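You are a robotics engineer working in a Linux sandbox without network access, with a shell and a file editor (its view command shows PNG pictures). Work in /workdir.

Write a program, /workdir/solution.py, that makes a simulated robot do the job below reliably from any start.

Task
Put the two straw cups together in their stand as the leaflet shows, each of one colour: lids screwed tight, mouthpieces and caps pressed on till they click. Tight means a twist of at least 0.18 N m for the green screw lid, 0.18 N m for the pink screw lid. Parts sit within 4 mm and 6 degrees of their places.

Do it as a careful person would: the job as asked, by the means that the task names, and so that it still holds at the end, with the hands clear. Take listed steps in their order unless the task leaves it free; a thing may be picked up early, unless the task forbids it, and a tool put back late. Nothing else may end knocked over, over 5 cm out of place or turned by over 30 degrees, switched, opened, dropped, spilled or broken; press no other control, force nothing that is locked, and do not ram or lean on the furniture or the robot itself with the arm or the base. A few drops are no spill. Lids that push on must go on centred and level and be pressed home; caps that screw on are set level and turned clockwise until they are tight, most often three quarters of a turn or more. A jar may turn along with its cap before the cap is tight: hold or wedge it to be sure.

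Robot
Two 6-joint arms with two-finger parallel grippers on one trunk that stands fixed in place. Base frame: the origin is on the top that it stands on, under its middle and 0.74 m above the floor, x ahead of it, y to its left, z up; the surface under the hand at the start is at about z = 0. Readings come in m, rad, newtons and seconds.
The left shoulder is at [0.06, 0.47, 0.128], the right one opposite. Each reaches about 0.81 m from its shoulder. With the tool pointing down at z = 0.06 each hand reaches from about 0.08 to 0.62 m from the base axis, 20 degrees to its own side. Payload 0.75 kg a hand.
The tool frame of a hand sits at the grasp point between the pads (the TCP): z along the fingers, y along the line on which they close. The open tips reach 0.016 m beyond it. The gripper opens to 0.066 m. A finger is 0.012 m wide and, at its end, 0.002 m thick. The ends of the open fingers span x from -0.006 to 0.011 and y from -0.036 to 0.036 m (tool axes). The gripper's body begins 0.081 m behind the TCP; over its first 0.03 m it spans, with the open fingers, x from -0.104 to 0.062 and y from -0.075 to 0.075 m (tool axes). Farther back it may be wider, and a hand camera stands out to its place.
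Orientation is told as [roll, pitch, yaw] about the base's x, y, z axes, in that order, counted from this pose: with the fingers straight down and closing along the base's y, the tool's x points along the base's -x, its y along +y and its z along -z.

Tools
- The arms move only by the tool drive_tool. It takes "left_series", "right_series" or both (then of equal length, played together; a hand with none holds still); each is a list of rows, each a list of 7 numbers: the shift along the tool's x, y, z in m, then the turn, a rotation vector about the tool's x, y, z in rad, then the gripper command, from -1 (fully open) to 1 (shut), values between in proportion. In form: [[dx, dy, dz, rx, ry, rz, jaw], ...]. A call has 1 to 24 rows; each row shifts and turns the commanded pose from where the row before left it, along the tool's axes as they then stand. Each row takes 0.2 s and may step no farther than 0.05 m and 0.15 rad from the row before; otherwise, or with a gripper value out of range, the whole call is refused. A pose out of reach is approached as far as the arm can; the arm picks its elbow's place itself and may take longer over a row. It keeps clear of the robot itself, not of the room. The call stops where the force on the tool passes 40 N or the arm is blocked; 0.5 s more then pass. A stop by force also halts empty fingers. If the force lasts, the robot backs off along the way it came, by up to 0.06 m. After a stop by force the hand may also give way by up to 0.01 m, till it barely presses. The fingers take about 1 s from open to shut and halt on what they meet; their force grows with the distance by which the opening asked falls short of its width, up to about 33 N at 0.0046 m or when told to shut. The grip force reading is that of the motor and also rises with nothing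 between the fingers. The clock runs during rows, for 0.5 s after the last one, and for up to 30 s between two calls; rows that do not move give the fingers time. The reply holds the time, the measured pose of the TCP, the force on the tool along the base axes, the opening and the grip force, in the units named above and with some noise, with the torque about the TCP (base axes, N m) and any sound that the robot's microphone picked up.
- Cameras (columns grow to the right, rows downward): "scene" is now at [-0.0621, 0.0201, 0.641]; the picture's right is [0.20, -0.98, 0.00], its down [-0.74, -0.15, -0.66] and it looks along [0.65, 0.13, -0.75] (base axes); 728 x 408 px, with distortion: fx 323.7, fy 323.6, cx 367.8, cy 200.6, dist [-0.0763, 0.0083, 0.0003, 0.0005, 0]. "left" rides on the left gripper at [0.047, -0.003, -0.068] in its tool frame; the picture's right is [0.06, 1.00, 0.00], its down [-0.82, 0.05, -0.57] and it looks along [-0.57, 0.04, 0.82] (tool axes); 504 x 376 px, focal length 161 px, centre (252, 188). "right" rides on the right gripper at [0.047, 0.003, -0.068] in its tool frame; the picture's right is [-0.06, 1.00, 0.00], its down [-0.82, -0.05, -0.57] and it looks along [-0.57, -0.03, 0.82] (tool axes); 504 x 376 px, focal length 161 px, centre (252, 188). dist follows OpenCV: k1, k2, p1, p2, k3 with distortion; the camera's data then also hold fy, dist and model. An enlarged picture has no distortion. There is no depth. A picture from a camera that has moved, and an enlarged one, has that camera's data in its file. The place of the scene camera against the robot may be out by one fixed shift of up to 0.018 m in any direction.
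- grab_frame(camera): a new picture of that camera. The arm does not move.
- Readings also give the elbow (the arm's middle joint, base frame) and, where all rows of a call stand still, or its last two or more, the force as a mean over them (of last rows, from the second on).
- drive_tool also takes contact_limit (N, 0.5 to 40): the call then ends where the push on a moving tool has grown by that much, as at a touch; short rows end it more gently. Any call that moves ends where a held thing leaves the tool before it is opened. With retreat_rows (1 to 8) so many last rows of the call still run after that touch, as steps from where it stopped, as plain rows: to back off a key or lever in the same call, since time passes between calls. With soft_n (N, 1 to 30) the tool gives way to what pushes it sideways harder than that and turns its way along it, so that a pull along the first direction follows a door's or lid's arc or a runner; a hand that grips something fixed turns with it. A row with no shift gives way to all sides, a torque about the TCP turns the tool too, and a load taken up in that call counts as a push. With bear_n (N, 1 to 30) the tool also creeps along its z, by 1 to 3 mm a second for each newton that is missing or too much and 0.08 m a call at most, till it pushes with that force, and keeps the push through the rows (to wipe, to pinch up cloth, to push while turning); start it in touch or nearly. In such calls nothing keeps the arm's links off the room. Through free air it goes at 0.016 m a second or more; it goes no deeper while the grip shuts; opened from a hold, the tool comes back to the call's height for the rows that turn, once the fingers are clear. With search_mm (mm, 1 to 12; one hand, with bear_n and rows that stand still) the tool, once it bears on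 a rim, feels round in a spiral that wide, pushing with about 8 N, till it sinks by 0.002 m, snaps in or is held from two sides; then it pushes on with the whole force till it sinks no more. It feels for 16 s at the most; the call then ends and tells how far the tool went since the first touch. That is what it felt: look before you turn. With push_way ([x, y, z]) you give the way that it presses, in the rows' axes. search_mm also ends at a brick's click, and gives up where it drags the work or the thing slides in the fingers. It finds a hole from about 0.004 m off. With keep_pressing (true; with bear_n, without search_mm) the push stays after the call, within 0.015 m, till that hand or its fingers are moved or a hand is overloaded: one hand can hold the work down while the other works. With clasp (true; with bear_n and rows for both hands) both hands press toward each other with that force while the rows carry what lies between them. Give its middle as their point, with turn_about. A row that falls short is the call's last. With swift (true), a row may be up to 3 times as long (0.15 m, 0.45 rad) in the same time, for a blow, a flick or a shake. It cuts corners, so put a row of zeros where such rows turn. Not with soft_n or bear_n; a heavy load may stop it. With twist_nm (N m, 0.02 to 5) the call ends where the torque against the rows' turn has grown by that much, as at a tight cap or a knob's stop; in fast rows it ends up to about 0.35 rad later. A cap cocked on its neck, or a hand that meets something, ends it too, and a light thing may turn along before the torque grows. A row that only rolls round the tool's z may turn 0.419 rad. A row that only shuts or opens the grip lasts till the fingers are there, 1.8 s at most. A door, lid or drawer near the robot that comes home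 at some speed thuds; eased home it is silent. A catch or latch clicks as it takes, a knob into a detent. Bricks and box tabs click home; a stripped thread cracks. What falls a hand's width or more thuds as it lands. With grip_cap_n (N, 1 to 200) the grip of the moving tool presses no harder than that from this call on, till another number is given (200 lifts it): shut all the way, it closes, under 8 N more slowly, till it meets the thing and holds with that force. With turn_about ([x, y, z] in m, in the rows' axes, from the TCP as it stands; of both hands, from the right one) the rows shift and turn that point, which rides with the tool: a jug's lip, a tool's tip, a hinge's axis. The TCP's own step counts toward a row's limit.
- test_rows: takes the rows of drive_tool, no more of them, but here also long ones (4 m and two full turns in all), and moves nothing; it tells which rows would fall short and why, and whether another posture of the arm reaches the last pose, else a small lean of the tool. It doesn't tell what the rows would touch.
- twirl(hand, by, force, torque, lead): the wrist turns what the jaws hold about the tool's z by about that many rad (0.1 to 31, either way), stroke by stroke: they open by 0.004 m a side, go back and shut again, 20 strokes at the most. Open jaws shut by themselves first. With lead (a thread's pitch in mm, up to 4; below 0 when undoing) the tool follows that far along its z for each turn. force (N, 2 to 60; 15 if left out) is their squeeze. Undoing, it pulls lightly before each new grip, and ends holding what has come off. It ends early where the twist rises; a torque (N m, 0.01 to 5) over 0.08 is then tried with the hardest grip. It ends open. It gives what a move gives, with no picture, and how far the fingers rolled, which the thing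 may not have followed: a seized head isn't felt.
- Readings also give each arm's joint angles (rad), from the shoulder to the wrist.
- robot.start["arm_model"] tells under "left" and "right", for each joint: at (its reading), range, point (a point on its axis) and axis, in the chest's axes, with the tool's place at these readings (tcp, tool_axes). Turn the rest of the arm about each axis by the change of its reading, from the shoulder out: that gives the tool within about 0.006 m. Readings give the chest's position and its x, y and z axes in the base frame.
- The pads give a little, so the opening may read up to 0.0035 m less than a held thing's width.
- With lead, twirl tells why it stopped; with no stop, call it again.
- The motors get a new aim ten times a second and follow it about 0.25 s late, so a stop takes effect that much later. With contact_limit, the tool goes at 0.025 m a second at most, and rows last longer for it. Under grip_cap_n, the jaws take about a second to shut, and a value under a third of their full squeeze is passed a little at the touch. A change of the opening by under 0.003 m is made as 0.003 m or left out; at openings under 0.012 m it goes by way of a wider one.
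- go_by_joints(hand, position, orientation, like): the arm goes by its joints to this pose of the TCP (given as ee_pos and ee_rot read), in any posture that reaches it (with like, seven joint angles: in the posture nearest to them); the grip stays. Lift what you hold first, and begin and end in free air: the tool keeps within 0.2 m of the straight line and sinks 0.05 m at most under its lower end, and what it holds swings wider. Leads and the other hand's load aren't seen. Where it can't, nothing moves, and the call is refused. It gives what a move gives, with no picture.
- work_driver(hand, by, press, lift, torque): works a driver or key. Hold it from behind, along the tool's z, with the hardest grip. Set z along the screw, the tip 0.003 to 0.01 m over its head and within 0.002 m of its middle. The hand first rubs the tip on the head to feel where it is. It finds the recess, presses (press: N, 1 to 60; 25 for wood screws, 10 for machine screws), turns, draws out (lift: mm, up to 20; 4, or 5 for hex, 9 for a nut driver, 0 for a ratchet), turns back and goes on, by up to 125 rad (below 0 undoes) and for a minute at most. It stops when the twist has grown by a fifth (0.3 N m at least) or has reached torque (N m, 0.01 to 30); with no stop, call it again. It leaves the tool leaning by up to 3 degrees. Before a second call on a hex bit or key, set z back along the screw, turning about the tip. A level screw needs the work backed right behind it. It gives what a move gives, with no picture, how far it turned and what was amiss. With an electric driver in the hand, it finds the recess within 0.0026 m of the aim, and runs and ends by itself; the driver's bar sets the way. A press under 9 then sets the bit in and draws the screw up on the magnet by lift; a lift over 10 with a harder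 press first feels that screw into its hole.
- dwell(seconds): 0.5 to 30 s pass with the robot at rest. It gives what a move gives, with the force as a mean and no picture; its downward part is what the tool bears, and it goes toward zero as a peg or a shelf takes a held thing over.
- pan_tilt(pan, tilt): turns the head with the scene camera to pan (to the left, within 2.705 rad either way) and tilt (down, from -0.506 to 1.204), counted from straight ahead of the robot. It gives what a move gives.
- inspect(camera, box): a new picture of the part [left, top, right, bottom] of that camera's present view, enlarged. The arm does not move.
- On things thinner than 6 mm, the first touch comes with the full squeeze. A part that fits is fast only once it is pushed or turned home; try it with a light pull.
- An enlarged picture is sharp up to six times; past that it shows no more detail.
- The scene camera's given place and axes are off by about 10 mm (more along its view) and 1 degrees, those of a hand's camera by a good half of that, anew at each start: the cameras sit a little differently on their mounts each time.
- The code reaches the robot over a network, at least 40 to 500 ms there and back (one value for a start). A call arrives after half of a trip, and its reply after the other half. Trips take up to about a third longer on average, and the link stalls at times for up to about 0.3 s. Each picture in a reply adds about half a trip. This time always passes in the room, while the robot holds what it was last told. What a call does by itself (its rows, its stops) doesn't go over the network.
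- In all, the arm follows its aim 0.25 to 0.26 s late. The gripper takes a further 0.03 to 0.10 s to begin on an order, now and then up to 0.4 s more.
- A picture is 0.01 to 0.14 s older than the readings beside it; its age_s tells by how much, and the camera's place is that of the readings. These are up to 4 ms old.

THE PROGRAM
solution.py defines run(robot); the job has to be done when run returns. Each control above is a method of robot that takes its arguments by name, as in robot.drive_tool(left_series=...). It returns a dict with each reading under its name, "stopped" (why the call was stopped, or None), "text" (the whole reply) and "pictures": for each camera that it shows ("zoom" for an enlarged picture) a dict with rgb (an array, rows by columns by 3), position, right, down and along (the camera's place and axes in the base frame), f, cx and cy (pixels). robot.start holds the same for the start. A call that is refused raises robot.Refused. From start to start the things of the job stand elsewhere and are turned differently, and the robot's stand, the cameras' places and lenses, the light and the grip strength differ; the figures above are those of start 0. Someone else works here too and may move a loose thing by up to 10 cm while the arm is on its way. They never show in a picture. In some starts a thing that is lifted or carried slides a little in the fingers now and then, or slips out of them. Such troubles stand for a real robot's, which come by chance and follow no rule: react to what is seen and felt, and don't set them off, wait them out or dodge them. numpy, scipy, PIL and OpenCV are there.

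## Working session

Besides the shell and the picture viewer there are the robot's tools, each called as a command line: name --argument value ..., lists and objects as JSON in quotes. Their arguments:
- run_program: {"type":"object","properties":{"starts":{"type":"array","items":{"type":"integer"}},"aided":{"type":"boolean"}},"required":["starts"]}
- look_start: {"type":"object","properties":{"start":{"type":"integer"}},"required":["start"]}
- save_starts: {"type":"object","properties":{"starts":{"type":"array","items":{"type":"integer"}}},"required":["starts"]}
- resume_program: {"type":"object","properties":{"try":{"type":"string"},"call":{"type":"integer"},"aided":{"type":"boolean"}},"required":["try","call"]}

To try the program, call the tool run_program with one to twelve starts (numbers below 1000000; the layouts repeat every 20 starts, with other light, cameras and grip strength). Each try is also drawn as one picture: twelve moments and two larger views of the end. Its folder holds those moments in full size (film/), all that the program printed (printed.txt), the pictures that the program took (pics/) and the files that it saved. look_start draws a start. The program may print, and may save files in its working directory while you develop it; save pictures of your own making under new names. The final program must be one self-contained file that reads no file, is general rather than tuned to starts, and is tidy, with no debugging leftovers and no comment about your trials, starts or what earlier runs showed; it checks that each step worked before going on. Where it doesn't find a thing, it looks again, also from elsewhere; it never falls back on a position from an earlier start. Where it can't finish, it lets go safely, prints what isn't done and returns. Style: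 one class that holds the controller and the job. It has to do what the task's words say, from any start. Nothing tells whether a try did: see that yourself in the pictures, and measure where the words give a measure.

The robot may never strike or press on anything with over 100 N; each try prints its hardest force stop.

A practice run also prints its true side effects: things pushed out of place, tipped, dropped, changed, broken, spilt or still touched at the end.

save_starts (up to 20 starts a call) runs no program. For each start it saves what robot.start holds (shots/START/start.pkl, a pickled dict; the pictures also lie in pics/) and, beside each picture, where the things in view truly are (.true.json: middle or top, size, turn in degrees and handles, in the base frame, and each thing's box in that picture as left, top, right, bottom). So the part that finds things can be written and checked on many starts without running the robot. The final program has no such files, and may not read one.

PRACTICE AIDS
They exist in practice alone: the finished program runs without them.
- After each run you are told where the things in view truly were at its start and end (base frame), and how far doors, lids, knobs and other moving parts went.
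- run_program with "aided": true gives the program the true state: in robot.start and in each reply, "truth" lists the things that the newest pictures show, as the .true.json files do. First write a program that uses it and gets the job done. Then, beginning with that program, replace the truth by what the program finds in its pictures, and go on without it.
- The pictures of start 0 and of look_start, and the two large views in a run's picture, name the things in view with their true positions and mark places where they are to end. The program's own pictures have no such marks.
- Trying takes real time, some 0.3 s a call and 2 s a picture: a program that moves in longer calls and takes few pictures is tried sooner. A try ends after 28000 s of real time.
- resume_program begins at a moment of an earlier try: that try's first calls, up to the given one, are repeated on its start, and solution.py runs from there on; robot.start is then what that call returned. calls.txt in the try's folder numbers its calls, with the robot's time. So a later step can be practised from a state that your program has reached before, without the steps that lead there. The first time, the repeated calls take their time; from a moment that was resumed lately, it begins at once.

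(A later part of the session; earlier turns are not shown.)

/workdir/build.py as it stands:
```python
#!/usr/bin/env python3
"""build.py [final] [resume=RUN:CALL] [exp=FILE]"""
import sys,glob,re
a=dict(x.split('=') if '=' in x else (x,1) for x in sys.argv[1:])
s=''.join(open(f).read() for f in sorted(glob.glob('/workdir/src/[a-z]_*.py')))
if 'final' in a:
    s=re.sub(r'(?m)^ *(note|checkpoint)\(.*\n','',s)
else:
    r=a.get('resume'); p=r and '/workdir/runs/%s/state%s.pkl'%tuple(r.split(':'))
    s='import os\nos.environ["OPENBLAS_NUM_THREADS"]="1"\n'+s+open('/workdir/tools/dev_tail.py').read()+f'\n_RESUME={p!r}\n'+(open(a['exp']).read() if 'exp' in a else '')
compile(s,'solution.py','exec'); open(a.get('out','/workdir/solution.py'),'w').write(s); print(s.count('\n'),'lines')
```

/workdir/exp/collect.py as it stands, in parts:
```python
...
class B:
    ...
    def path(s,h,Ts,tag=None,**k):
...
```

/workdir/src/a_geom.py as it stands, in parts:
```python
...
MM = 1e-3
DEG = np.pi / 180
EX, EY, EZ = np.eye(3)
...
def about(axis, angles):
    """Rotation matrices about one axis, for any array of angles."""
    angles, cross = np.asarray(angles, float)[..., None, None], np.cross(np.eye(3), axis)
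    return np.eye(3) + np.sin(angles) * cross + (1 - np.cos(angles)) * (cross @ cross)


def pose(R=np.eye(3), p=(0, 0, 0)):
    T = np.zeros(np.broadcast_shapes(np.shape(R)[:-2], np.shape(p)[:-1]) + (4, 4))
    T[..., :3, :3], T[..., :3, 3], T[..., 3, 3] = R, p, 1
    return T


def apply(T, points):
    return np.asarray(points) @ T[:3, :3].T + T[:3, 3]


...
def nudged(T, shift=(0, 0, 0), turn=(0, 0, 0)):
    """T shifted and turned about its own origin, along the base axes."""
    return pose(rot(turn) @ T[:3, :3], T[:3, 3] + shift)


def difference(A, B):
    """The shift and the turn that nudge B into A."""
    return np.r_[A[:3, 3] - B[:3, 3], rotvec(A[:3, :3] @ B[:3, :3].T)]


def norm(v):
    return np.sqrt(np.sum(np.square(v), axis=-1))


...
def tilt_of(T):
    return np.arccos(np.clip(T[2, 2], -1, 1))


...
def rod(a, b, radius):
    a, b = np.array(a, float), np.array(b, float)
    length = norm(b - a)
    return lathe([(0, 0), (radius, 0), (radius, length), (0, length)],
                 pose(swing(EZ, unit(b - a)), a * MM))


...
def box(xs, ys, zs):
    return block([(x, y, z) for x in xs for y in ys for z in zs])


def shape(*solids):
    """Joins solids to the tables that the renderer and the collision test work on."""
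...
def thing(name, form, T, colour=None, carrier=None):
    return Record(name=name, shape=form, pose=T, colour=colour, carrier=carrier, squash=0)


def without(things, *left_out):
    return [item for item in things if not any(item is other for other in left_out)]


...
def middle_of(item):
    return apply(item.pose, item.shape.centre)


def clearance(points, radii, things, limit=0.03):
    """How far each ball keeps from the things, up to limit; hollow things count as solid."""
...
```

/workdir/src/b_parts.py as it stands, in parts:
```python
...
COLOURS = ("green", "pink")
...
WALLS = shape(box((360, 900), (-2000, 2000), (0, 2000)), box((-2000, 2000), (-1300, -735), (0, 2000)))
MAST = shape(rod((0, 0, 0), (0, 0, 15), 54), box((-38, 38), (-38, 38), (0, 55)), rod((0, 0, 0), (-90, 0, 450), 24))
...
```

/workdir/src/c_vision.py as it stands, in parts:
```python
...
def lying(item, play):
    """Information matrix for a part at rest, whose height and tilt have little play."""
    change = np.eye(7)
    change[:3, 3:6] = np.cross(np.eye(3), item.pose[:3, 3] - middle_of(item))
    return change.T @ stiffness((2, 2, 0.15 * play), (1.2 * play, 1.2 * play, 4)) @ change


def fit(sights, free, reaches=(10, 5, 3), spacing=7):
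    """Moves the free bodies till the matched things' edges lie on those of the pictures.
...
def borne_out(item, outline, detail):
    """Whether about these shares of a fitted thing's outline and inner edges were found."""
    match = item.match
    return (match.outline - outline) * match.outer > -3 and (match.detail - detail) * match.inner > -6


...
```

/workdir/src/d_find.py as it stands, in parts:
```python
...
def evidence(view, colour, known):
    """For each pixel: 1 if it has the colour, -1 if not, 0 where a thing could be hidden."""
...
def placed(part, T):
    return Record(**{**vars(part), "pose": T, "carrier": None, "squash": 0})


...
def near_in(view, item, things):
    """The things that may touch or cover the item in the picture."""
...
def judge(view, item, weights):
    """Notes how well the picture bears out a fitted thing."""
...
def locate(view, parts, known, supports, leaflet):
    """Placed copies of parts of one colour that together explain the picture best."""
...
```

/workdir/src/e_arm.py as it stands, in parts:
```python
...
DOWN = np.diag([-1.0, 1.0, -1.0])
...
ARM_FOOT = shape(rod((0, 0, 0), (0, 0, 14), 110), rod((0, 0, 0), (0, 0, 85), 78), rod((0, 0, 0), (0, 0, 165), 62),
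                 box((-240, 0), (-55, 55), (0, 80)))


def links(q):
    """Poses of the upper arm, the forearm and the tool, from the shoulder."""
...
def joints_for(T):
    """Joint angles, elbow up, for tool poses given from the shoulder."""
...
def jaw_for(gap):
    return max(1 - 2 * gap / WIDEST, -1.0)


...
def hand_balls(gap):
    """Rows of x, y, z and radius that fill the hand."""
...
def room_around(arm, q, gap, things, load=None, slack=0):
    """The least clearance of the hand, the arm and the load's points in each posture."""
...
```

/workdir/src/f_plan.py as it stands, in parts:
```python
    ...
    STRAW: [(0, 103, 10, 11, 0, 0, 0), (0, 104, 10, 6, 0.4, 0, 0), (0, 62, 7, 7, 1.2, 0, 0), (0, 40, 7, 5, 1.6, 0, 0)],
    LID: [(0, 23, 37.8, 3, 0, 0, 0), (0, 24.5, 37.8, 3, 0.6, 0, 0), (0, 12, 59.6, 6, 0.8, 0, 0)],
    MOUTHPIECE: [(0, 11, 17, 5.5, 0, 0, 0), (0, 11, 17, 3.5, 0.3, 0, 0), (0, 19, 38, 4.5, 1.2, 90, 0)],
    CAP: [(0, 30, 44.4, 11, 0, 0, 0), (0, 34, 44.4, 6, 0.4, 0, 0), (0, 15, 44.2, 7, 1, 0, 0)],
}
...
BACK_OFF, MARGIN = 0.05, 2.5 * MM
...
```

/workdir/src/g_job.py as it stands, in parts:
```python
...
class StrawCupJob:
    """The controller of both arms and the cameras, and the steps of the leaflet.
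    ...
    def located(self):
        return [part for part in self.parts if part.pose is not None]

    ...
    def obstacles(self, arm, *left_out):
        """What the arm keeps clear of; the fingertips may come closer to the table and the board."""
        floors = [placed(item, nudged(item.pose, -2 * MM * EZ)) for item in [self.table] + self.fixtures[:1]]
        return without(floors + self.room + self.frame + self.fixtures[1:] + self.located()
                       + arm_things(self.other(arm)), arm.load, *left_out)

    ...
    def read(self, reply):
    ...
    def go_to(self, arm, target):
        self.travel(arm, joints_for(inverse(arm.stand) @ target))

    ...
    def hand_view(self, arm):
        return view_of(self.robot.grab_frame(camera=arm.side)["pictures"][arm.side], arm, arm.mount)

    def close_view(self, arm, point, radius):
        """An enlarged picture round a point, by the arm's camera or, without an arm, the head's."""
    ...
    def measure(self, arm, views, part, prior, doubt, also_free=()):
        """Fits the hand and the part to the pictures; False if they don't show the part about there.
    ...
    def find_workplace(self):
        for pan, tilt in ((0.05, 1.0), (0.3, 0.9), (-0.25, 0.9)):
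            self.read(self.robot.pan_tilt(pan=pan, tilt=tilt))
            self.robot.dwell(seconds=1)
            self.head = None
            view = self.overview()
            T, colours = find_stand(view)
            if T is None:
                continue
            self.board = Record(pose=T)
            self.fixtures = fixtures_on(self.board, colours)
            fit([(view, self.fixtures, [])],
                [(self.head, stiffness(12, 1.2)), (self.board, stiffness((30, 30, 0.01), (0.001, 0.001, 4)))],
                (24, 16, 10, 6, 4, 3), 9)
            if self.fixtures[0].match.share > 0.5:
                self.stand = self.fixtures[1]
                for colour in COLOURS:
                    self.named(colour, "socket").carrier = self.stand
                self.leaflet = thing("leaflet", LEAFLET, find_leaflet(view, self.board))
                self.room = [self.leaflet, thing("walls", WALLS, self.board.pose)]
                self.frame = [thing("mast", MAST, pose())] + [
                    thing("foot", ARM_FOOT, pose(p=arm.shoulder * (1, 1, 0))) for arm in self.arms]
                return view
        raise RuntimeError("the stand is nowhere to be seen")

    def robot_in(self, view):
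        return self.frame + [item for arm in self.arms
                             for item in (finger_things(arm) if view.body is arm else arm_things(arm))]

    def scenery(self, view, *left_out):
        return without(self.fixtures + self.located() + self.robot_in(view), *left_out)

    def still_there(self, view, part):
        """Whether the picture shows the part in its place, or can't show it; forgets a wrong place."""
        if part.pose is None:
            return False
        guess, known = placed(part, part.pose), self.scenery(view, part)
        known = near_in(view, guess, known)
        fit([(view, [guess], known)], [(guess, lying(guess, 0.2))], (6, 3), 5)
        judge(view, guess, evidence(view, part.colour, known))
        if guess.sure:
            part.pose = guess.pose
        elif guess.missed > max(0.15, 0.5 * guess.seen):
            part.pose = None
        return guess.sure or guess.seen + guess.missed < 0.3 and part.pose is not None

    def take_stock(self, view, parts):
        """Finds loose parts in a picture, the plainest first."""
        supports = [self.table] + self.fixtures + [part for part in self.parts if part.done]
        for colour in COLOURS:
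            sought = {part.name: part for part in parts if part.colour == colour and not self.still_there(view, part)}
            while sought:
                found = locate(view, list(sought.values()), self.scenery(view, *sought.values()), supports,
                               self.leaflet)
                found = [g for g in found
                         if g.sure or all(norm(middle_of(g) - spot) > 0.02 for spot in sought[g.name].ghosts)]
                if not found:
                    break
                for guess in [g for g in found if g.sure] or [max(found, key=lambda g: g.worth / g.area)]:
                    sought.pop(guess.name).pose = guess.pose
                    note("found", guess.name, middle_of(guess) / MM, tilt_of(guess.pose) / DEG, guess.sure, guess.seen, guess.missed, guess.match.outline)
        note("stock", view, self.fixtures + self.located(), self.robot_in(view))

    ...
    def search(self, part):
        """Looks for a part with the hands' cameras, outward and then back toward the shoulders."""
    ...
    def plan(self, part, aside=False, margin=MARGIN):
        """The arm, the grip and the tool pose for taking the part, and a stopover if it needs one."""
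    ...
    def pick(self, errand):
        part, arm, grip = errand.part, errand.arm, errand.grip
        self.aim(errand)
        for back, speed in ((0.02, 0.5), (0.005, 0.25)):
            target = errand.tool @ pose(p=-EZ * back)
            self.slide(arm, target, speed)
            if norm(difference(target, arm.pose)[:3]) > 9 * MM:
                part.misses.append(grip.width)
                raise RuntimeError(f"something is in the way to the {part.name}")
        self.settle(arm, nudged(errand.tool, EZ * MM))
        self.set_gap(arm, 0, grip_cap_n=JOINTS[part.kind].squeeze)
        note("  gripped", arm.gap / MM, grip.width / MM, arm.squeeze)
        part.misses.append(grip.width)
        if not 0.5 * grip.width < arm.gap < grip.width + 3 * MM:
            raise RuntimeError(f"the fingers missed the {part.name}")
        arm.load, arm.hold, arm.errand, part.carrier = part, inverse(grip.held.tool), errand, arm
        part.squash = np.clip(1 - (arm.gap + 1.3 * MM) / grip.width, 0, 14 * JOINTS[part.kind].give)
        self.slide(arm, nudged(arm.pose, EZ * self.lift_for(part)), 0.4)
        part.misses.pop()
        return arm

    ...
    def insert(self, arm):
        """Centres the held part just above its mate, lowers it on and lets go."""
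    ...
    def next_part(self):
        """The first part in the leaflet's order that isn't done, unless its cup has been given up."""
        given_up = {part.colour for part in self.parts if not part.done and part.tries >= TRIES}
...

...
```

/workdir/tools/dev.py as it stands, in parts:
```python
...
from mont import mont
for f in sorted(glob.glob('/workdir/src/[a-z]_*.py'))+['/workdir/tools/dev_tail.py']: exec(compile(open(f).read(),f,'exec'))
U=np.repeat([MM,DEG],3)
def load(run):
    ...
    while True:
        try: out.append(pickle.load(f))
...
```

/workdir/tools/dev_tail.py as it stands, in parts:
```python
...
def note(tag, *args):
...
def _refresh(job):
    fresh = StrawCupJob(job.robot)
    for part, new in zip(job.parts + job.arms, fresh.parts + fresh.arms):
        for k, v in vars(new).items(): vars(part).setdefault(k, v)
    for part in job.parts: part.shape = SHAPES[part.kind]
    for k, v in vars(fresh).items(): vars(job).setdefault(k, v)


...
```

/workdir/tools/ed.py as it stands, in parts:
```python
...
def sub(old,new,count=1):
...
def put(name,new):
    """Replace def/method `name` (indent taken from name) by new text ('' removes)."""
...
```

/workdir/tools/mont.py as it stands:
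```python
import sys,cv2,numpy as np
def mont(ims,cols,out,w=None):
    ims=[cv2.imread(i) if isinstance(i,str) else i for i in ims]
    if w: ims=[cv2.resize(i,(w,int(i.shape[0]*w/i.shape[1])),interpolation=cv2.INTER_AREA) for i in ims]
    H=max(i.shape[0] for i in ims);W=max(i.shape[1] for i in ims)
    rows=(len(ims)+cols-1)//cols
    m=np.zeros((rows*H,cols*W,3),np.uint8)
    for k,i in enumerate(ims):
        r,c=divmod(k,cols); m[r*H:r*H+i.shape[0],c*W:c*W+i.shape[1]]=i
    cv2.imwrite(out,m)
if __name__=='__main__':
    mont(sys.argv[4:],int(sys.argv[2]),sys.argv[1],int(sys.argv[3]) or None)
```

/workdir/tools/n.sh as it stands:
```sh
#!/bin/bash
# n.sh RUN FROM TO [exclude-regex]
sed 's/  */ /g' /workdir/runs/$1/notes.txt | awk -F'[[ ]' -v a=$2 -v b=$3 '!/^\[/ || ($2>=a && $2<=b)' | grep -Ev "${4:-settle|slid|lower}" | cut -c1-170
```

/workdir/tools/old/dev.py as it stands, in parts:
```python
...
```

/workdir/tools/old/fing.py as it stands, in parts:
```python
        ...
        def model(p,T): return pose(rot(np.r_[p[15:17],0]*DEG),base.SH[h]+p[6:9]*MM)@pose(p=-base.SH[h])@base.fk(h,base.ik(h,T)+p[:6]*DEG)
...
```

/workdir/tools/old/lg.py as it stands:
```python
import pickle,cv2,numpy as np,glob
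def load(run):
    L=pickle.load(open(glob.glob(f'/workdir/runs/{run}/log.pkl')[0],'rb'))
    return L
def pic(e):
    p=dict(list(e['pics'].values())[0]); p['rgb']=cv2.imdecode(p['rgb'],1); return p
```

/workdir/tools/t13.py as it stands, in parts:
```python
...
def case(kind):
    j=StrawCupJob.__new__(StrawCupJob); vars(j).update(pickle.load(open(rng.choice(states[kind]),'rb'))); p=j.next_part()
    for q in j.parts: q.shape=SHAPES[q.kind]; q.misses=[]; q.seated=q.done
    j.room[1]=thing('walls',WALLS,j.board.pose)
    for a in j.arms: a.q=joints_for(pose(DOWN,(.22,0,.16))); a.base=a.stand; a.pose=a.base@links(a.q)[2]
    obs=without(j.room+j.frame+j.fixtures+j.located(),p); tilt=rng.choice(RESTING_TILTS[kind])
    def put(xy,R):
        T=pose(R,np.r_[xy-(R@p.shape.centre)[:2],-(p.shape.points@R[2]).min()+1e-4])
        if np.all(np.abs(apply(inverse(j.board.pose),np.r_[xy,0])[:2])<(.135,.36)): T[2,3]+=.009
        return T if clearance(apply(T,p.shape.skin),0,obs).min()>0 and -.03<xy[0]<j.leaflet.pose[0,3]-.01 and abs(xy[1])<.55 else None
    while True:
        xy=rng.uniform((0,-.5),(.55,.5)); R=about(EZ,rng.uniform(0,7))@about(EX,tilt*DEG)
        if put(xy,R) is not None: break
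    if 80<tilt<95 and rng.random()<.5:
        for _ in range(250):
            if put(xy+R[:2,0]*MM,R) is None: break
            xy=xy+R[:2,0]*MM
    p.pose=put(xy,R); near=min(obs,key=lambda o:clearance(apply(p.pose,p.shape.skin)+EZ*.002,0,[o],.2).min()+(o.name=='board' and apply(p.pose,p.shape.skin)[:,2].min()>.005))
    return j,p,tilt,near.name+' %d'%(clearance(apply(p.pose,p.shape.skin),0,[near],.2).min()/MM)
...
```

run_program --starts '[4]' --aided true

```text
start 4: the program ran to its end; ended at 23 s after 53 calls; force stops 0; side effects: none; picture: runs/029_start4/film.png
truly, at the start (base frame, m): green cup middle [0.127, 0.084, 0.046], turned 166.0 degrees; green handle ring middle [0.394, 0.351, 0.028], turned -120.0 degrees; green valve straw middle [0.475, 0.227, 0.024], turned -75.0 degrees; pink cup middle [0.463, -0.036, 0.055], turned 121.0 degrees; pink handle ring middle [0.438, -0.285, 0.039], turned -90.0 degrees; pink valve straw middle [0.162, -0.205, 0.057], turned 94.0 degrees; green screw lid middle [0.275, 0.29, 0.023], turned -90.0 degrees; green mouthpiece middle [0.476, -0.125, 0.017], turned -65.0 degrees; green dust cap middle [0.526, 0.322, 0.025], turned -36.0 degrees; pink screw lid middle [0.275, -0.29, 0.023], turned -90.0 degrees; pink mouthpiece middle [0.26, 0.028, 0.017], turned -2.0 degrees; pink dust cap middle [0.224, -0.026, 0.031], turned -68.0 degrees; white cup stand middle [0.36, 0.0, 0.024], turned -90.0 degrees; straw cup board middle [0.36, 0.0, 0.044], turned -90.0 degrees; straw cup leaflet middle [0.637, 0.003, 0.133], turned -90.0 degrees
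truly, at the end (base frame, m): green cup middle [0.127, 0.084, 0.046], turned 166.0 degrees; green handle ring middle [0.394, 0.351, 0.028], turned -120.0 degrees; green valve straw middle [0.475, 0.227, 0.024], turned -75.0 degrees; pink cup middle [0.463, -0.036, 0.055], turned 121.0 degrees; pink handle ring middle [0.438, -0.285, 0.039], turned -90.0 degrees; pink valve straw middle [0.162, -0.205, 0.057], turned 94.0 degrees; green screw lid middle [0.275, 0.29, 0.023], turned -90.0 degrees; green mouthpiece middle [0.476, -0.125, 0.017], turned -65.0 degrees; green dust cap middle [0.526, 0.322, 0.025], turned -36.0 degrees; pink screw lid middle [0.275, -0.29, 0.023], turned -90.0 degrees; pink mouthpiece middle [0.26, 0.028, 0.017], turned -2.0 degrees; pink dust cap middle [0.224, -0.026, 0.031], turned -68.0 degrees; white cup stand middle [0.36, 0.0, 0.024], turned -90.0 degrees; straw cup board middle [0.36, 0.0, 0.044], turned -90.0 degrees; straw cup leaflet middle [0.637, 0.003, 0.133], turned -90.0 degrees
```

```bash
cd /workdir && cut -c1-330 runs/029_start4/notes.txt | head -8
```

```text
[4 o0] {'stopped': None, 'text': "left hand would fall short: row 2 (row 2: the arm would meet the robot's body; short by 0.042 m and 0.0 rad; no clear posture reaches the last pose from here)", 'left hand would fall short': "row 2 (row 2: the arm would meet the robot's body; short by 0.042 m and 0.0 rad; no clear posture reache
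[4 o0] 66.0 0 20.00 -120 left hand would fall short: row 2 (row 2: the arm would meet the robot's body; short by 0.042 m and 0.0 rad; no clear posture reaches the last pose from here)
[5 o0] 66.0 0 20.00 -90 left hand would fall short: row 2 (row 2: the arm would meet the robot's body; short by 0.047 m and 0.0 rad; no clear posture reaches the last pose from here)
[6 o0] 66.0 0 20.00 -67 left hand would fall short: row 2 (row 2: the arm would meet the robot's body; short by 0.043 m and 0.0 rad; no clear posture reaches the last pose from here)
[7 o0] 66.0 0 20.00 -45 left hand would fall short: row 2 (row 2: the arm would meet the robot's body; short by 0.042 m and 0.0 rad; no clear posture reaches the last pose from here)
[8 o0] 66.0 0 20.00 -22 left hand would fall short: row 2 (row 2: the arm would meet the robot's body; short by 0.044 m and 0.0 rad; no clear posture reaches the last pose from here)
[9 o0] 66.0 0 20.00 0 left hand would fall short: row 2 (row 2: the arm would meet the robot's body; short by 0.046 m and 0.0 rad; no clear posture reaches the last pose from here)
[10 o0] 66.0 0 50.00 -120 left hand would fall short: row 2 (row 2: the arm would meet the robot's body; short by 0.038 m and 0.0 rad; no clear posture reaches the last pose from here)
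```

```bash
cd /workdir; ./build.py; sed -n '2,$p' runs/029_start4/notes.txt | sed -E 's/left hand.*row 2: (.*); short by ([0-9.]+) m.*/\2 \1/' | awk '{k=$3" "$4" "$5; a[k]=a[k]" "$6":"$7*1000+90} END{for(k in a) print k, a[k]}' | sort
```

```text
1993 lines
0.0 0 20.00  -120:142 -90:139 -67:134 -45:141 -22:141 0:137
0.0 0 50.00  -120:132 -90:130 -67:125 -45:131 -22:132 0:129
0.0 90 20.00  -120:90 -90:140 -67:142 -45:140 -22:144 0:140
0.0 90 50.00  -120:90 -90:130 -67:128 -45:133 -22:139 0:134
66.0 0 20.00  -120:132 -90:137 -67:133 -45:132 -22:134 0:136
66.0 0 50.00  -120:128 -90:127 -67:124 -45:125 -22:126 0:127
66.0 90 20.00  -120:90 -90:169 -67:170 -45:175 -22:179 0:170
66.0 90 50.00  -120:90 -90:166 -67:166 -45:168 -22:172 0:166
cpu 0.51 sim  15.30:90
```

```bash
cd /workdir/tools && cat > t15.py <<'EOF'
from dev import *
import re
sh=np.array([.0598,.47,.128]); P=[]
for l in open('/workdir/runs/029_start4/notes.txt'):
    m=re.match(r'\[\d+ o0\] ([\d.]+) (\d+) ([\d.]+) (-?\d+) .*row 2: the arm would meet.*?short by ([\d.]+)',l)
    if m:
        gap,roll,z,az,s=map(float,m.groups())
        P.append((f'{gap:.0f} {roll:.0f} {z:.0f} {az:.0f}',pose(about(EZ,az*DEG),sh)@pose(DOWN@about(EZ,roll*DEG),(.09+s,0,z*MM-.128)),gap*MM))
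for run in ('028_start4',):
  for i,(n,k,r) in enumerate(load(run)):
    if "meet the robot" in r['text'] and 'left hand out' in r['text'] and n=='drive_tool':
        a,b,c=r['left_ee_rot']; P.append((f'call{i}',pose(about(EZ,c)@about(EY,b)@about(EX,a)@DOWN,r['left_ee_pos']),r['left_finger_gap']))
parts=[thing('',shape(s),pose(p=sh*(1,1,0))) for s in (rod((0,0,0),(0,0,14),110),rod((0,0,0),(0,0,85),78),rod((0,0,0),(0,0,165),62))]
out=[]
for tag,T,gap in P:
    b=hand_balls(gap); out.append(tag+' '+str([int(clearance(apply(T,b[:,:3]),b[:,3],[p],.1).min()/MM) for p in parts]))
for i in range(0,len(out),4): print(' | '.join(out[i:i+4]))
EOF
python3 t15.py; grep -l "meet the robot" ../runs/02[78]*/calls.txt; for r in ../runs/02[78]_*; do python3 - <<EOF
from dev import *
import re
f=open('$r/log.pkl','rb'); i=0; o=[]
while True:
    try: n,k,r=pickle.load(f)
    except Exception: break
    m=re.search(r'out of reach.*?\(row \d+: (.*?)\)',r['text'])
    if m: o.append((i,m.group(1)[:60]))
    i+=1
if o and '028_start4' not in '$r': print('$r',len(o),o[:3])
EOF
done
```

```text
66 0 20 -120 [14, -1, 3] | 66 0 20 -90 [18, 0, 8] | 66 0 20 -67 [15, -1, 4] | 66 0 20 -45 [14, -1, 3]
66 0 20 -22 [16, -1, 5] | 66 0 20 0 [17, -1, 7] | 66 0 50 -120 [24, 28, 0] | 66 0 50 -90 [23, 28, -1]
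66 0 50 -67 [22, 27, -4] | 66 0 50 -45 [22, 28, -3] | 66 0 50 -22 [23, 28, -2] | 66 0 50 0 [23, 28, -1]
66 90 20 -90 [17, 14, 27] | 66 90 20 -67 [18, 14, 28] | 66 90 20 -45 [23, 19, 33] | 66 90 20 -22 [26, 23, 37]
66 90 20 0 [18, 14, 28] | 66 90 50 -90 [28, 28, 24] | 66 90 50 -67 [28, 28, 24] | 66 90 50 -45 [30, 30, 26]
66 90 50 -22 [33, 33, 30] | 66 90 50 0 [28, 28, 24] | 0 0 20 -120 [18, 1, 13] | 0 0 20 -90 [15, 0, 10]
0 0 20 -67 [11, -1, 5] | 0 0 20 -45 [17, 1, 12] | 0 0 20 -22 [17, 1, 12] | 0 0 20 0 [13, 0, 8]
0 0 50 -120 [23, 26, 3] | 0 0 50 -90 [22, 24, 1] | 0 0 50 -67 [20, 19, -3] | 0 0 50 -45 [23, 25, 2]
0 0 50 -22 [23, 26, 3] | 0 0 50 0 [22, 23, 0] | 0 90 20 -90 [21, -1, -1] | 0 90 20 -67 [23, -1, 0]
0 90 20 -45 [21, -1, -1] | 0 90 20 -22 [25, -1, 2] | 0 90 20 0 [21, -1, -1] | 0 90 50 -90 [26, 25, -10]
0 90 50 -67 [25, 23, -12] | 0 90 50 -45 [28, 28, -7] | 0 90 50 -22 [33, 28, -2] | 0 90 50 0 [29, 28, -6]
call802 [27, 35, 51] | call814 [39, 35, 51] | call827 [34, 35, 51] | call839 [41, 35, 51]
call853 [36, 34, 49] | call867 [43, 32, 39] | call881 [47, 30, 34] | call892 [45, 31, 38]
call904 [32, 35, 51] | call918 [43, 32, 39] | call933 [34, 34, 48] | call946 [41, 35, 51]
../runs/027_start18 2 [(130, "the arm would meet the robot's body; short by 0.011 m and 0."), (131, "the arm would meet the robot's body; short by 0.008 m and 0.")]
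```

```bash
cd /workdir/tools && cat >> t15.py <<'EOF'
print()
arm=pickle.load(open('/workdir/runs/028_start4/state792.pkl','rb'))['arms'][0]; print(arm.model[:3]/MM,arm.offsets/DEG)
out=[]
for tag,T,gap in P:
    if not (tag.startswith('66 90') or 'call' in tag): continue
    b=hand_balls(gap); p=apply(T,b[:,:3]); k=clearance(p,b[:,3],parts,.1).argmin(); a=p[k]-sh*(1,1,0)
    T=arm.stand@links(joints_for(nudged(T,-sh))+arm.offsets)[2]
    out.append(tag+' '+str([int(clearance(apply(T,b[:,:3]),b[:,3],[p],.1).min()/MM) for p in parts])+f' read r{norm(a[:2])/MM-b[k,3]/MM:.0f} z{a[2]/MM:.0f} az{np.arctan2(a[1],a[0])/DEG:.0f} ball{b[k,2]/MM:.0f}')
for i in range(0,len(out),2): print(' | '.join(out[i:i+2]))
EOF
python3 t15.py | tail -12; grep -n "^\[1[23][0-9] " ../runs/027_start18/notes.txt | cut -c1-150 | head -20
```

```text
[1.61 2.63 1.12] [-1.52 -0.11  0.05  1.29 -1.73  2.12]
66 90 20 -90 [19, 13, 26] read r90 z96 az-97 ball-76 | 66 90 20 -67 [21, 14, 28] read r91 z96 az-74 ball-76
66 90 20 -45 [26, 20, 34] read r96 z96 az-39 ball-76 | 66 90 20 -22 [31, 25, 39] read r100 z96 az-16 ball-76
66 90 20 0 [24, 18, 32] read r91 z96 az7 ball-76 | 66 90 50 -90 [31, 29, 24] read r87 z126 az-97 ball-76
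66 90 50 -67 [31, 29, 24] read r87 z142 az-74 ball-92 | 66 90 50 -45 [34, 32, 27] read r89 z142 az-38 ball-92
66 90 50 -22 [38, 37, 33] read r93 z142 az-15 ball-92 | 66 90 50 0 [35, 33, 28] read r87 z142 az7 ball-92
call802 [22, 34, 50] read r114 z43 az-58 ball15 | call814 [34, 34, 50] read r113 z59 az-60 ball9
call827 [29, 34, 50] read r113 z50 az-55 ball15 | call839 [36, 34, 50] read r114 z59 az-59 ball12
call853 [32, 35, 51] read r113 z56 az-60 ball15 | call867 [39, 32, 39] read r110 z84 az-63 ball-10
call881 [45, 33, 34] read r108 z88 az-68 ball-10 | call892 [42, 32, 38] read r110 z76 az-63 ball-2
call904 [26, 33, 49] read r114 z48 az-59 ball15 | call918 [39, 33, 39] read r111 z84 az-63 ball-10
call933 [30, 34, 50] read r112 z52 az-59 ball15 | call946 [35, 34, 50] read r113 z61 az-60 ball9
83:[122 o19]   slid [ 0.31  1.15  4.85  0.64 -0.   -0.19]
84:[122 o19] checkpoint 213.10
85:[127 o19] found pink cup [ 114.18 -320.92   30.3 ] 86.90 True 0.98 0.00 1.00
86:[127 o20] plan pink cup right 0.79 0.00 0.28 0.51 tilt 39.11 60.00  52.00 65.00 0
87:[129 o21]   measure [-0.46 -0.09  1.07  0.12  0.33 -0.15] pink cup 0.95 41 0.88 48 
88:[129 o21]   pick moved [-0.82 -0.53 -0.82  0.22 -0.42  0.36]
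89:[130 o21]   slid [  8.89  -5.46 -15.44  -0.36  -0.14   0.19]
90:[131 o21]   slid [ 16.88  -8.06 -25.87  -0.35  -0.14   0.3 ]
91:[131 o21]   settle [ 19.36  -8.8  -27.93]
92:[132 o21]   gripped 0.00 52.00 6.60
93:[132 o21] TROUBLE the fingers missed the pink cup
94:[135 o21]   slid [ 10.04  -4.1  -17.63  -0.47  -0.02   0.12]
95:[135 o21] checkpoint 237.50
```

```bash
cd /workdir && cat > /tmp/e.py <<'EOF'
import sys; sys.path.insert(0,'tools')
from ed import *
sub('''                 box((-240, 0), (-55, 55), (0, 80)))
''','''                 box((-240, 0), (-55, 55), (0, 80)))
FOOT_GUARD = shape(rod((0, 0, 0), (0, 0, 90), 116), rod((0, 0, 0), (0, 0, 170), 88))  # the robot keeps its hands out of it
''')
sub('''                self.room = [self.leaflet, thing("walls", WALLS, self.board.pose)]
                self.frame = [thing("mast", MAST, pose())] + [
                    thing("foot", ARM_FOOT, pose(p=arm.shoulder * (1, 1, 0))) for arm in self.arms]
''','''                feet = [pose(p=arm.shoulder * (1, 1, 0)) for arm in self.arms]
                self.frame = [thing("mast", MAST, pose())] + [thing("foot", ARM_FOOT, T) for T in feet]
                self.room = [self.leaflet, thing("walls", WALLS, self.board.pose)]
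                self.room += [thing("guard", FOOT_GUARD, T) for T in feet]
''')
sub("(0, 12, 59.6, 6, 0.8, 0, 0)],","(0, 12, 59.6, 6, 0.8, 0, 0),\n          (0, 13.4, 26.8, -9, 2, 90, 0)],")
sub("(0, 15, 44.2, 7, 1, 0, 0)],","(0, 15, 44.2, 7, 1, 0, 0),\n          (0, 27.5, 55, -2, 2, 90, 0)],")
EOF
python3 /tmp/e.py; python3 - <<'EOF'
s=open('/workdir/tools/dev_tail.py').read()
s=s.replace("    for k, v in vars(fresh).items(): vars(job)","    job.room[2:] = [thing('guard', FOOT_GUARD, f.pose) for f in job.frame[1:]]\n    for k, v in vars(fresh).items(): vars(job)")
open('/workdir/tools/dev_tail.py','w').write(s)
s=open('/workdir/tools/t13.py').read()
s=s.replace("j.room[1]=thing('walls',WALLS,j.board.pose)","j.room[1:]=[thing('walls',WALLS,j.board.pose)]+[thing('guard',FOOT_GUARD,f.pose) for f in j.frame[1:]]").replace("obs=without(j.room+","obs=without(j.room[:2]+")
open('/workdir/tools/t13.py','w').write(s)
EOF
cd tools; cat > t16.py <<'EOF'
from dev import *
j=StrawCupJob.__new__(StrawCupJob); vars(j).update(pickle.load(open('/workdir/runs/028_start4/state792.pkl','rb')))
j.room[2:]=[thing('guard',FOOT_GUARD,f.pose) for f in j.frame[1:]]
for a in j.arms: a.q=joints_for(pose(DOWN,(.22,0,.16))); a.base=a.stand; a.pose=a.base@links(a.q)[2]
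p=j.next_part(); T0=p.pose; W=j.frame[1].pose
for az in (0,-60,-30,30,60):
    p.pose=W@pose(about(EZ,az*DEG))@inverse(W)@T0
    e=j.plan(p); print(az,e and joints_for(inverse(e.arm.stand)@e.tool))
EOF
python3 t16.py
```

```text
[0 o0] plan pink dust cap left 5.68 2.00 2.05 inf tilt 20.02 90.00 (STOPOVER [0.14 0.02 0.02] 90.00) 55.00 66.00 0
0 [-1.19 -0.21  2.55  0.02  1.15  0.09]
[0 o0] plan pink dust cap left 5.68 2.00 2.05 inf tilt 20.02 90.00 (STOPOVER [0.14 0.02 0.02] 90.00) 55.00 66.00 0
-60 [-2.23 -0.21  2.55  0.03  1.15  0.1 ]
[0 o0] plan pink dust cap left 5.68 2.00 2.05 inf tilt 20.02 90.00 (STOPOVER [0.14 0.02 0.02] 90.00) 55.00 66.00 0
-30 [-1.71 -0.21  2.55  0.02  1.15  0.1 ]
[0 o0] plan pink dust cap left 5.68 2.00 2.05 inf tilt 20.02 90.00 (STOPOVER [0.14 0.02 0.02] 90.00) 55.00 66.00 0
30 [-0.67 -0.22  2.56  0.02  1.15  0.09]
[0 o0] plan pink dust cap left 5.68 2.00 2.05 inf tilt 20.02 90.00 (STOPOVER [0.14 0.02 0.02] 90.00) 55.00 66.00 0
60 [-0.15 -0.22  2.56  0.02  1.15  0.1 ]
```

```bash
cd /workdir && tools/n.sh 028_start3 565 592 | cut -c1-150; echo; tools/n.sh 028_start5 558 590 | cut -c1-150; echo;  tools/n.sh 028_start9 460 490 | cut -c1-150
```

```text
[569 o129] stand [-0.15 0.02 0. -0. -0. 0.09]
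[569 o130] plan green mouthpiece left 3.58 1.50 2.73 0.85 tilt 15.44 80.00 17.00 24.00 0
[572 o132] measure [ 0.75 -0.85 0.39 -0.16 -0.23 0.01] green mouthpiece 0.98 59 0.00 1 
[572 o132] pick moved [ 0.47 0.79 -1.2 -2.08 -0.94 -2.51] 2.68 2.40
[573 o132] TROUBLE something is in the way to the green mouthpiece
[576 o132] checkpoint 853.70
[581 o132] stand [-0.14 0.02 0. -0. -0. 0.09]
[581 o133] plan green mouthpiece left 4.94 1.50 4.09 0.85 tilt 13.86 80.00 17.00 24.00 0
[584 o135] measure [ 0.75 -1.15 0.9 -0.31 -0.18 -0.18] green mouthpiece 0.98 59 0.00 1 
[584 o135] pick moved [-0.2 0.15 -0.29 -0.09 -0.02 -0.09] 2.73 2.44
[590 o135] gripped 10.10 17.00 12.90
[592 o136] measure [ 0.3 -1.49 0.35 -0.34 -0.24 -0.21] green mouthpiece 1.00 40 0.85 13 
[592 o136] in hand [ 1.65 0.35 -2.82 -0.93 1.32 0.7 ] 35.23

[560 o130] WIDER green mouthpiece 0.88 41 0.06 17
[560 o132] measure [-0. 0.3 -0.15 -0.19 -0.42 -0.11] green mouthpiece 0.88 41 0.12 17 
[560 o132] pick moved [ 0.65 -0.05 -0.36 -1.55 2.1 -2.88] 7.15 6.18
[570 o132] gripped 23.00 17.00 9.80
[570 o132] TROUBLE the fingers missed the green mouthpiece
[573 o132] checkpoint 751.50
[578 o132] stand [-0.07 -0.13 -0. 0. -0. -0.04]
[578 o132] found green mouthpiece [455.82 154.8 17.2 ] 100.84 False 0.65 0.02 1.00
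[578 o133] plan green mouthpiece left 2.78 0.30 2.13 0.65 tilt 30.84 70.00 17.00 30.00 0
[582 o135] measure [ 0.26 -0.32 -0.11 -0.38 0.14 0. ] green mouthpiece 1.00 48 0.83 23 
[582 o135] pick moved [ 0.37 -0.3 0.09 -0.33 0.5 0.13] 6.04 6.14
[589 o135] gripped 11.20 17.00 10.10

[460 o107] stand [-0.08 -0.08 -0. -0. -0. 0.02]
[460 o107] found pink mouthpiece [ 535.85 -179.49 8.47] 94.06 False 0.66 0.01 0.92
[460 o108] plan pink screw lid right 0.01 0.00 0.00 0.01 tilt 0.66 0.00 37.80 50.80 0
[463 o110] measure [ 0.12 -0.16 -0.14 0.06 0.1 -0.02] pink screw lid 0.96 112 0.94 79 
[463 o110] pick moved [-0.02 0.29 0.54 0.17 0.63 -0.01] 21.76 22.59
[468 o110] gripped 36.20 37.80 16.00
[470 o111] measure [0.17 0.21 0.16 0.13 0.25 0.01] pink screw lid 0.89 91 0.90 67 
[470 o111] in hand [-0.36 -0.28 -0.89 0.1 -0.11 -0.03] 0.28
[471 o111] TROUBLE the pink screw lid has slipped out
[471 o111] checkpoint 708.90
[476 o111] stand [-0.09 -0.08 -0. -0. -0. 0.02]
[476 o111] found pink screw lid [ 320.51 -232.79 22.71] 0.60 True 0.99 0.00 0.94
[476 o111] found pink mouthpiece [ 535.81 -179.44 8.46] 94.72 False 0.66 0.01 0.83
[476 o112] plan pink screw lid right 0.01 0.00 0.00 0.01 tilt 0.60 0.00 37.80 50.80 0
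[479 o114] measure [-0.27 -0.17 0.1 0.01 0.11 0.01] pink screw lid 0.97 119 0.90 84 
[479 o114] pick moved [0.03 0.13 0.59 0.2 0.56 0. ] 21.97 22.84
[484 o114] gripped 36.50 37.80 16.00
[486 o115] measure [ 0.26 0.36 0.53 -0.02 0.22 -0.06] pink screw lid 0.97 92 0.87 67 
[486 o115] in hand [ 0.76 -0.39 -0.49 -0.29 -0.09 -0.01] 0.35
[489 o117] measure [-0.2 0.66 0.03 -0.1 -0.14 -0.04] pink screw lid 0.95 113 0.89 150 
[489 o117] off pink screw lid [ 0.7 1.3 46.62] 0.27 0.04 mate [ 0.68 -67.5 19.61] 0.10
```

```bash
cd /workdir; grep -n "^\[57[2-6] \|^\[58[4-9] " runs/028_start3/notes.txt | cut -c1-130; cd tools; python3 - <<'EOF'
from dev import *
L=load('028_start3')
for i in (570,573,585):
    n,k,r=L[i]; print(i,n,r['stopped'],r['left_joint angles'],r['left_contact_force'],[l for l in r['text'].split('\n') if 'reach' in l])
EOF
cd ..; tools/n.sh 028_start5 550 559 | cut -c1-150; python3 tools/mont.py pics/a.png 4 450 runs/028_start5/o13[1245]* 
```

```text
524:[572 o132]   measure [ 0.75 -0.85  0.39 -0.16 -0.23  0.01] green mouthpiece 0.98 59 0.00 1  
525:[572 o132]   pick moved [ 0.47  0.79 -1.2  -2.08 -0.94 -2.51] 2.68 2.40
526:[573 o132]   slid [ 1.33 -2.1   8.87 -0.65 -1.01 -0.03]
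527:[573 o132] TROUBLE something is in the way to the green mouthpiece
528:[576 o132]   slid [-0.28 -1.27  5.65 -0.56 -0.38 -0.04]
529:[576 o132] checkpoint 853.70
532:[584 o135]   measure [ 0.75 -1.15  0.9  -0.31 -0.18 -0.18] green mouthpiece 0.98 59 0.00 1  
533:[584 o135]   pick moved [-0.2   0.15 -0.29 -0.09 -0.02 -0.09] 2.73 2.44
534:[585 o135]   slid [-0.89 -0.07 -2.24  0.12  0.12 -0.04]
535:[586 o135]   slid [-0.46  0.52 -0.79  0.13  0.1   0.01]
536:[586 o135]   settle [ 0.31  1.44 -4.66] 2.30
537:[587 o135]   settle [-0.29  0.24 -2.44] 1.90
538:[588 o135]   settle [ 0.71 -0.56  0.39] 8.50
539:[589 o135]   settle [ 0.61 -0.46  0.38] 6.20
570 drive_tool None [0.737, 0.916, 0.0, 0.663, -0.236, 1.641, 2.412] [-8.2, 7.6, -1.1] []
573 drive_tool None [0.714, 0.871, 0.0, 0.873, -0.225, 1.454, 2.395] [10.8, -9.2, -1.3] []
585 drive_tool None [0.71, 0.866, 0.0, 0.846, -0.22, 1.47, 2.391] [1.0, -1.8, 2.3] []
[552 o129] measure [-0.44 -0.4 0.56 0.08 -0.09 0.16] pink screw lid 1.00 74 0.90 150 
[552 o129] off pink screw lid [ 0.94 0.18 -6.41] 0.01 0.00 mate [ -1.17 -67.25 19.72] 0.07
[552 o129] checkpoint 714.50
[557 o129] stand [-0.01 -0.08 -0. 0. -0. -0.03]
[557 o129] found green mouthpiece [449.29 155.08 29.17] 14.67 False 0.57 0.02 1.00
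[557 o130] plan green mouthpiece left 0.06 0.00 0.03 0.03 tilt 6.27 10.00 17.00 30.00 0
```

View /workdir/pics/a.png

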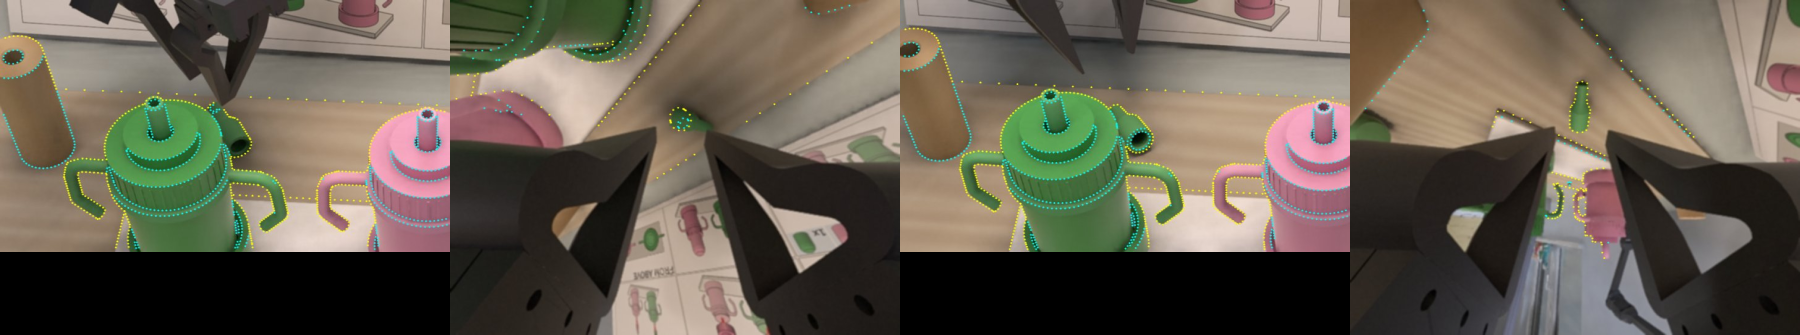

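```bash
cd /workdir && cat > /tmp/e.py <<'EOF'
import sys; sys.path.insert(0,'tools')
from ed import *
put('    still_there','''    def still_there(self, view, part):
        """Whether the picture agrees with the part's place as far as it shows it; forgets a wrong place."""
        if part.pose is None:
            return False
        guess = placed(part, part.pose)
        known = near_in(view, guess, self.scenery(view, part))
        fit([(view, [guess], known)], [(guess, lying(guess, 0.2))], (6, 3), 5)
        judge(view, guess, evidence(view, part.colour, known))
        if guess.sure:
            part.pose = guess.pose
        elif guess.missed > max(0.15, 0.5 * guess.seen):
            part.pose = None
            return False
        return guess.sure or guess.seen + guess.missed < 0.3 or guess.missed < 0.06 and borne_out(guess, 0.95, 0.6)

    def find(self, view, parts):
        """Placed copies of those parts of one colour that the picture shows, but for known illusions."""
        supports = [self.table] + self.fixtures + [part for part in self.parts if part.done]
        found = locate(view, parts, self.scenery(view, *parts), supports, self.leaflet) if parts else []
        return [g for g in found if g.sure or all(norm(middle_of(g) - spot) > 0.02 for spot in g.ghosts)]
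''')
put('    take_stock','''    def take_stock(self, view, parts):
        """Finds loose parts in a picture, the plainest first."""
        for colour in COLOURS:
            sought = {part.name: part for part in parts if part.colour == colour and not self.still_there(view, part)}
            while found := self.find(view, list(sought.values())):
                for guess in [g for g in found if g.sure] or [max(found, key=lambda g: g.worth / g.area)]:
                    sought.pop(guess.name).pose = guess.pose
                    note("found", guess.name, middle_of(guess) / MM, tilt_of(guess.pose) / DEG, guess.sure, guess.seen, guess.missed, guess.match.outline)
        note("stock", view, self.fixtures + self.located(), self.robot_in(view))
''')
put('    aim','''    def look_at_loose(self, arm, part):
        """Measures a loose part from the head and the hand; where it fits badly, it is sought anew."""
        spot = middle_of(part)
        views = [self.close_view(None, spot, part.shape.radius + 0.03), self.hand_view(arm)]
        self.measure(arm, views, part, lying(part, 1.5), 1.5)
        for rival in [] if borne_out(part, 0.95, 0.7) else self.find(views[1], [part]):
            fit([(view, [rival], self.scenery(view, part)) for view in views], [(rival, lying(rival, 1.5))])
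            note("  rival", middle_of(rival) / MM, tilt_of(rival.pose) / DEG, rival.match.worth, part.match.worth)
            if rival.match.worth > part.match.worth + 5:
                part.pose, part.match = rival.pose, rival.match
        if not borne_out(part, 0.72, 0.2):
            part.pose = None
            part.ghosts.append(spot)
            raise RuntimeError(f"the {part.name} is gone")

    def aim(self, errand):
        """Brings the open hand before the part and corrects the errand's tool pose by what it sees there."""
        part, arm, before = errand.part, errand.arm, errand.part.pose
        arm.jaw = jaw_for(errand.grip.gap)
        self.go_to(arm, errand.tool @ pose(p=-EZ * BACK_OFF))
        self.look_at_loose(arm, part)
        tool = part.pose @ inverse(before) @ errand.tool
        moved = difference(tool, errand.tool)
        planned, room = room_around(arm, joints_for(inverse(arm.base) @ [errand.tool, tool]), errand.grip.gap,
                                    self.obstacles(arm, part))
        note("  pick moved", moved / np.repeat([MM, DEG], 3), planned / MM, room / MM)
        if norm(moved[:3]) > 9 * MM or norm(moved[3:]) > 12 * DEG or room < min(planned - 1.5 * MM, MARGIN):
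            raise RuntimeError(f"the {part.name} has moved")
        errand.tool = tool
''')
sub("if norm(difference(target, arm.pose)[:3]) > 9 * MM:","if (inverse(arm.pose) @ target)[2, 3] > 9 * MM:")
EOF
python3 /tmp/e.py && ./build.py && cat tools/dev.py | head -80
```

```text
2007 lines
import sys,glob,pickle,time,os,json
os.environ.setdefault('OPENBLAS_NUM_THREADS','1')
sys.path[:0]=['/workdir/tools']
from mont import mont
for f in sorted(glob.glob('/workdir/src/[a-z]_*.py'))+['/workdir/tools/dev_tail.py']: exec(compile(open(f).read(),f,'exec'))
U=np.repeat([MM,DEG],3)
def load(run):
    out=[]; f=open(glob.glob(f'/workdir/runs/{run}/log.pkl')[0],'rb')
    while True:
        try: out.append(pickle.load(f))
        except Exception: return out
def dec(r): return {**r,'pictures':{c:{**p,'rgb':cv2.imdecode(p['rgb'],1)} for c,p in r['pictures'].items()}}
class Replay:
    """Plays a log back; skips ahead to the next call of the asked name."""
    Refused=KeyError
    def __init__(s,run,at=0): s.L=load(run); s.start=dec(s.L[0][2]); s.i=at
    def __getattr__(s,name):
        def call(**k):
            s.i+=1
            while s.L[s.i][0]!=name: s.i+=1
            _D.calls=s.i; return dec(s.L[s.i][2])
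        return call
def restore(run,call,first=0):
    job=StrawCupJob(Replay(run,call-first)); vars(job).update(pickle.load(open(f'/workdir/runs/{run}/state{call}.pkl','rb')))
    _refresh(job)
    return job
class Fake:
    """Ideal arms without pictures."""
    Refused=KeyError
    def __init__(s,start):
        s.start=start; s.r=dict(start); s.n=0
    def drive_tool(s,**k):
        from scipy.spatial.transform import Rotation as Ro
        for h in SIDES:
            rows=k.get(h+'_series')
            if not rows: continue
            assert len(rows)<=24
            T=pose(Ro.from_euler('xyz',s.r[h+'_ee_rot']).as_matrix()@DOWN,s.r[h+'_ee_pos'])
            for r in rows:
                assert norm(r[:3])<=.05 and norm(r[3:6])<=.15,r
                T=T@pose(rot(r[3:6]),r[:3])
            s.n+=len(rows)*.2+.7
            s.r={**s.r,h+'_ee_pos':T[:3,3],h+'_ee_rot':Ro.from_matrix(T[:3,:3]@DOWN).as_euler('xyz'),h+'_finger_gap':.033*(1-r[6]),'stopped':None}
        return s.r
def layout(n):
    d,im,v=pickle.load(open(f'/workdir/shots/L{n}.pkl','rb')); j=StrawCupJob.__new__(StrawCupJob); vars(j).update(d); return j,im,v
def measures(run,want=lambda call,name:True):
    """Yields (call, job, args) of each logged measure()."""
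    L=load(run); f=open(f'/workdir/runs/{run}/measures.pkl','rb'); forms={**_forms(),'WALL':WALLS}
    first=int(open(f'/workdir/runs/{run}/notes.txt').read().split()[0][1:]); first=first if first>45 else 0
    class Un(pickle.Unpickler):
        def persistent_load(s,k): return forms[k] if isinstance(k,str) else k
    while True:
        try: call,name=pickle.load(f); d,*args=Un(f).load()
        except EOFError: return
        if not want(call,name): continue
        for v in args[1]:
            n,k,r=L[call-first+v.layers]; v.layers=view_of(dec(r)['pictures']['zoom' if n=='inspect' else k['camera']],None).layers
        j=StrawCupJob.__new__(StrawCupJob); vars(j).update(d); yield call,j,args
```

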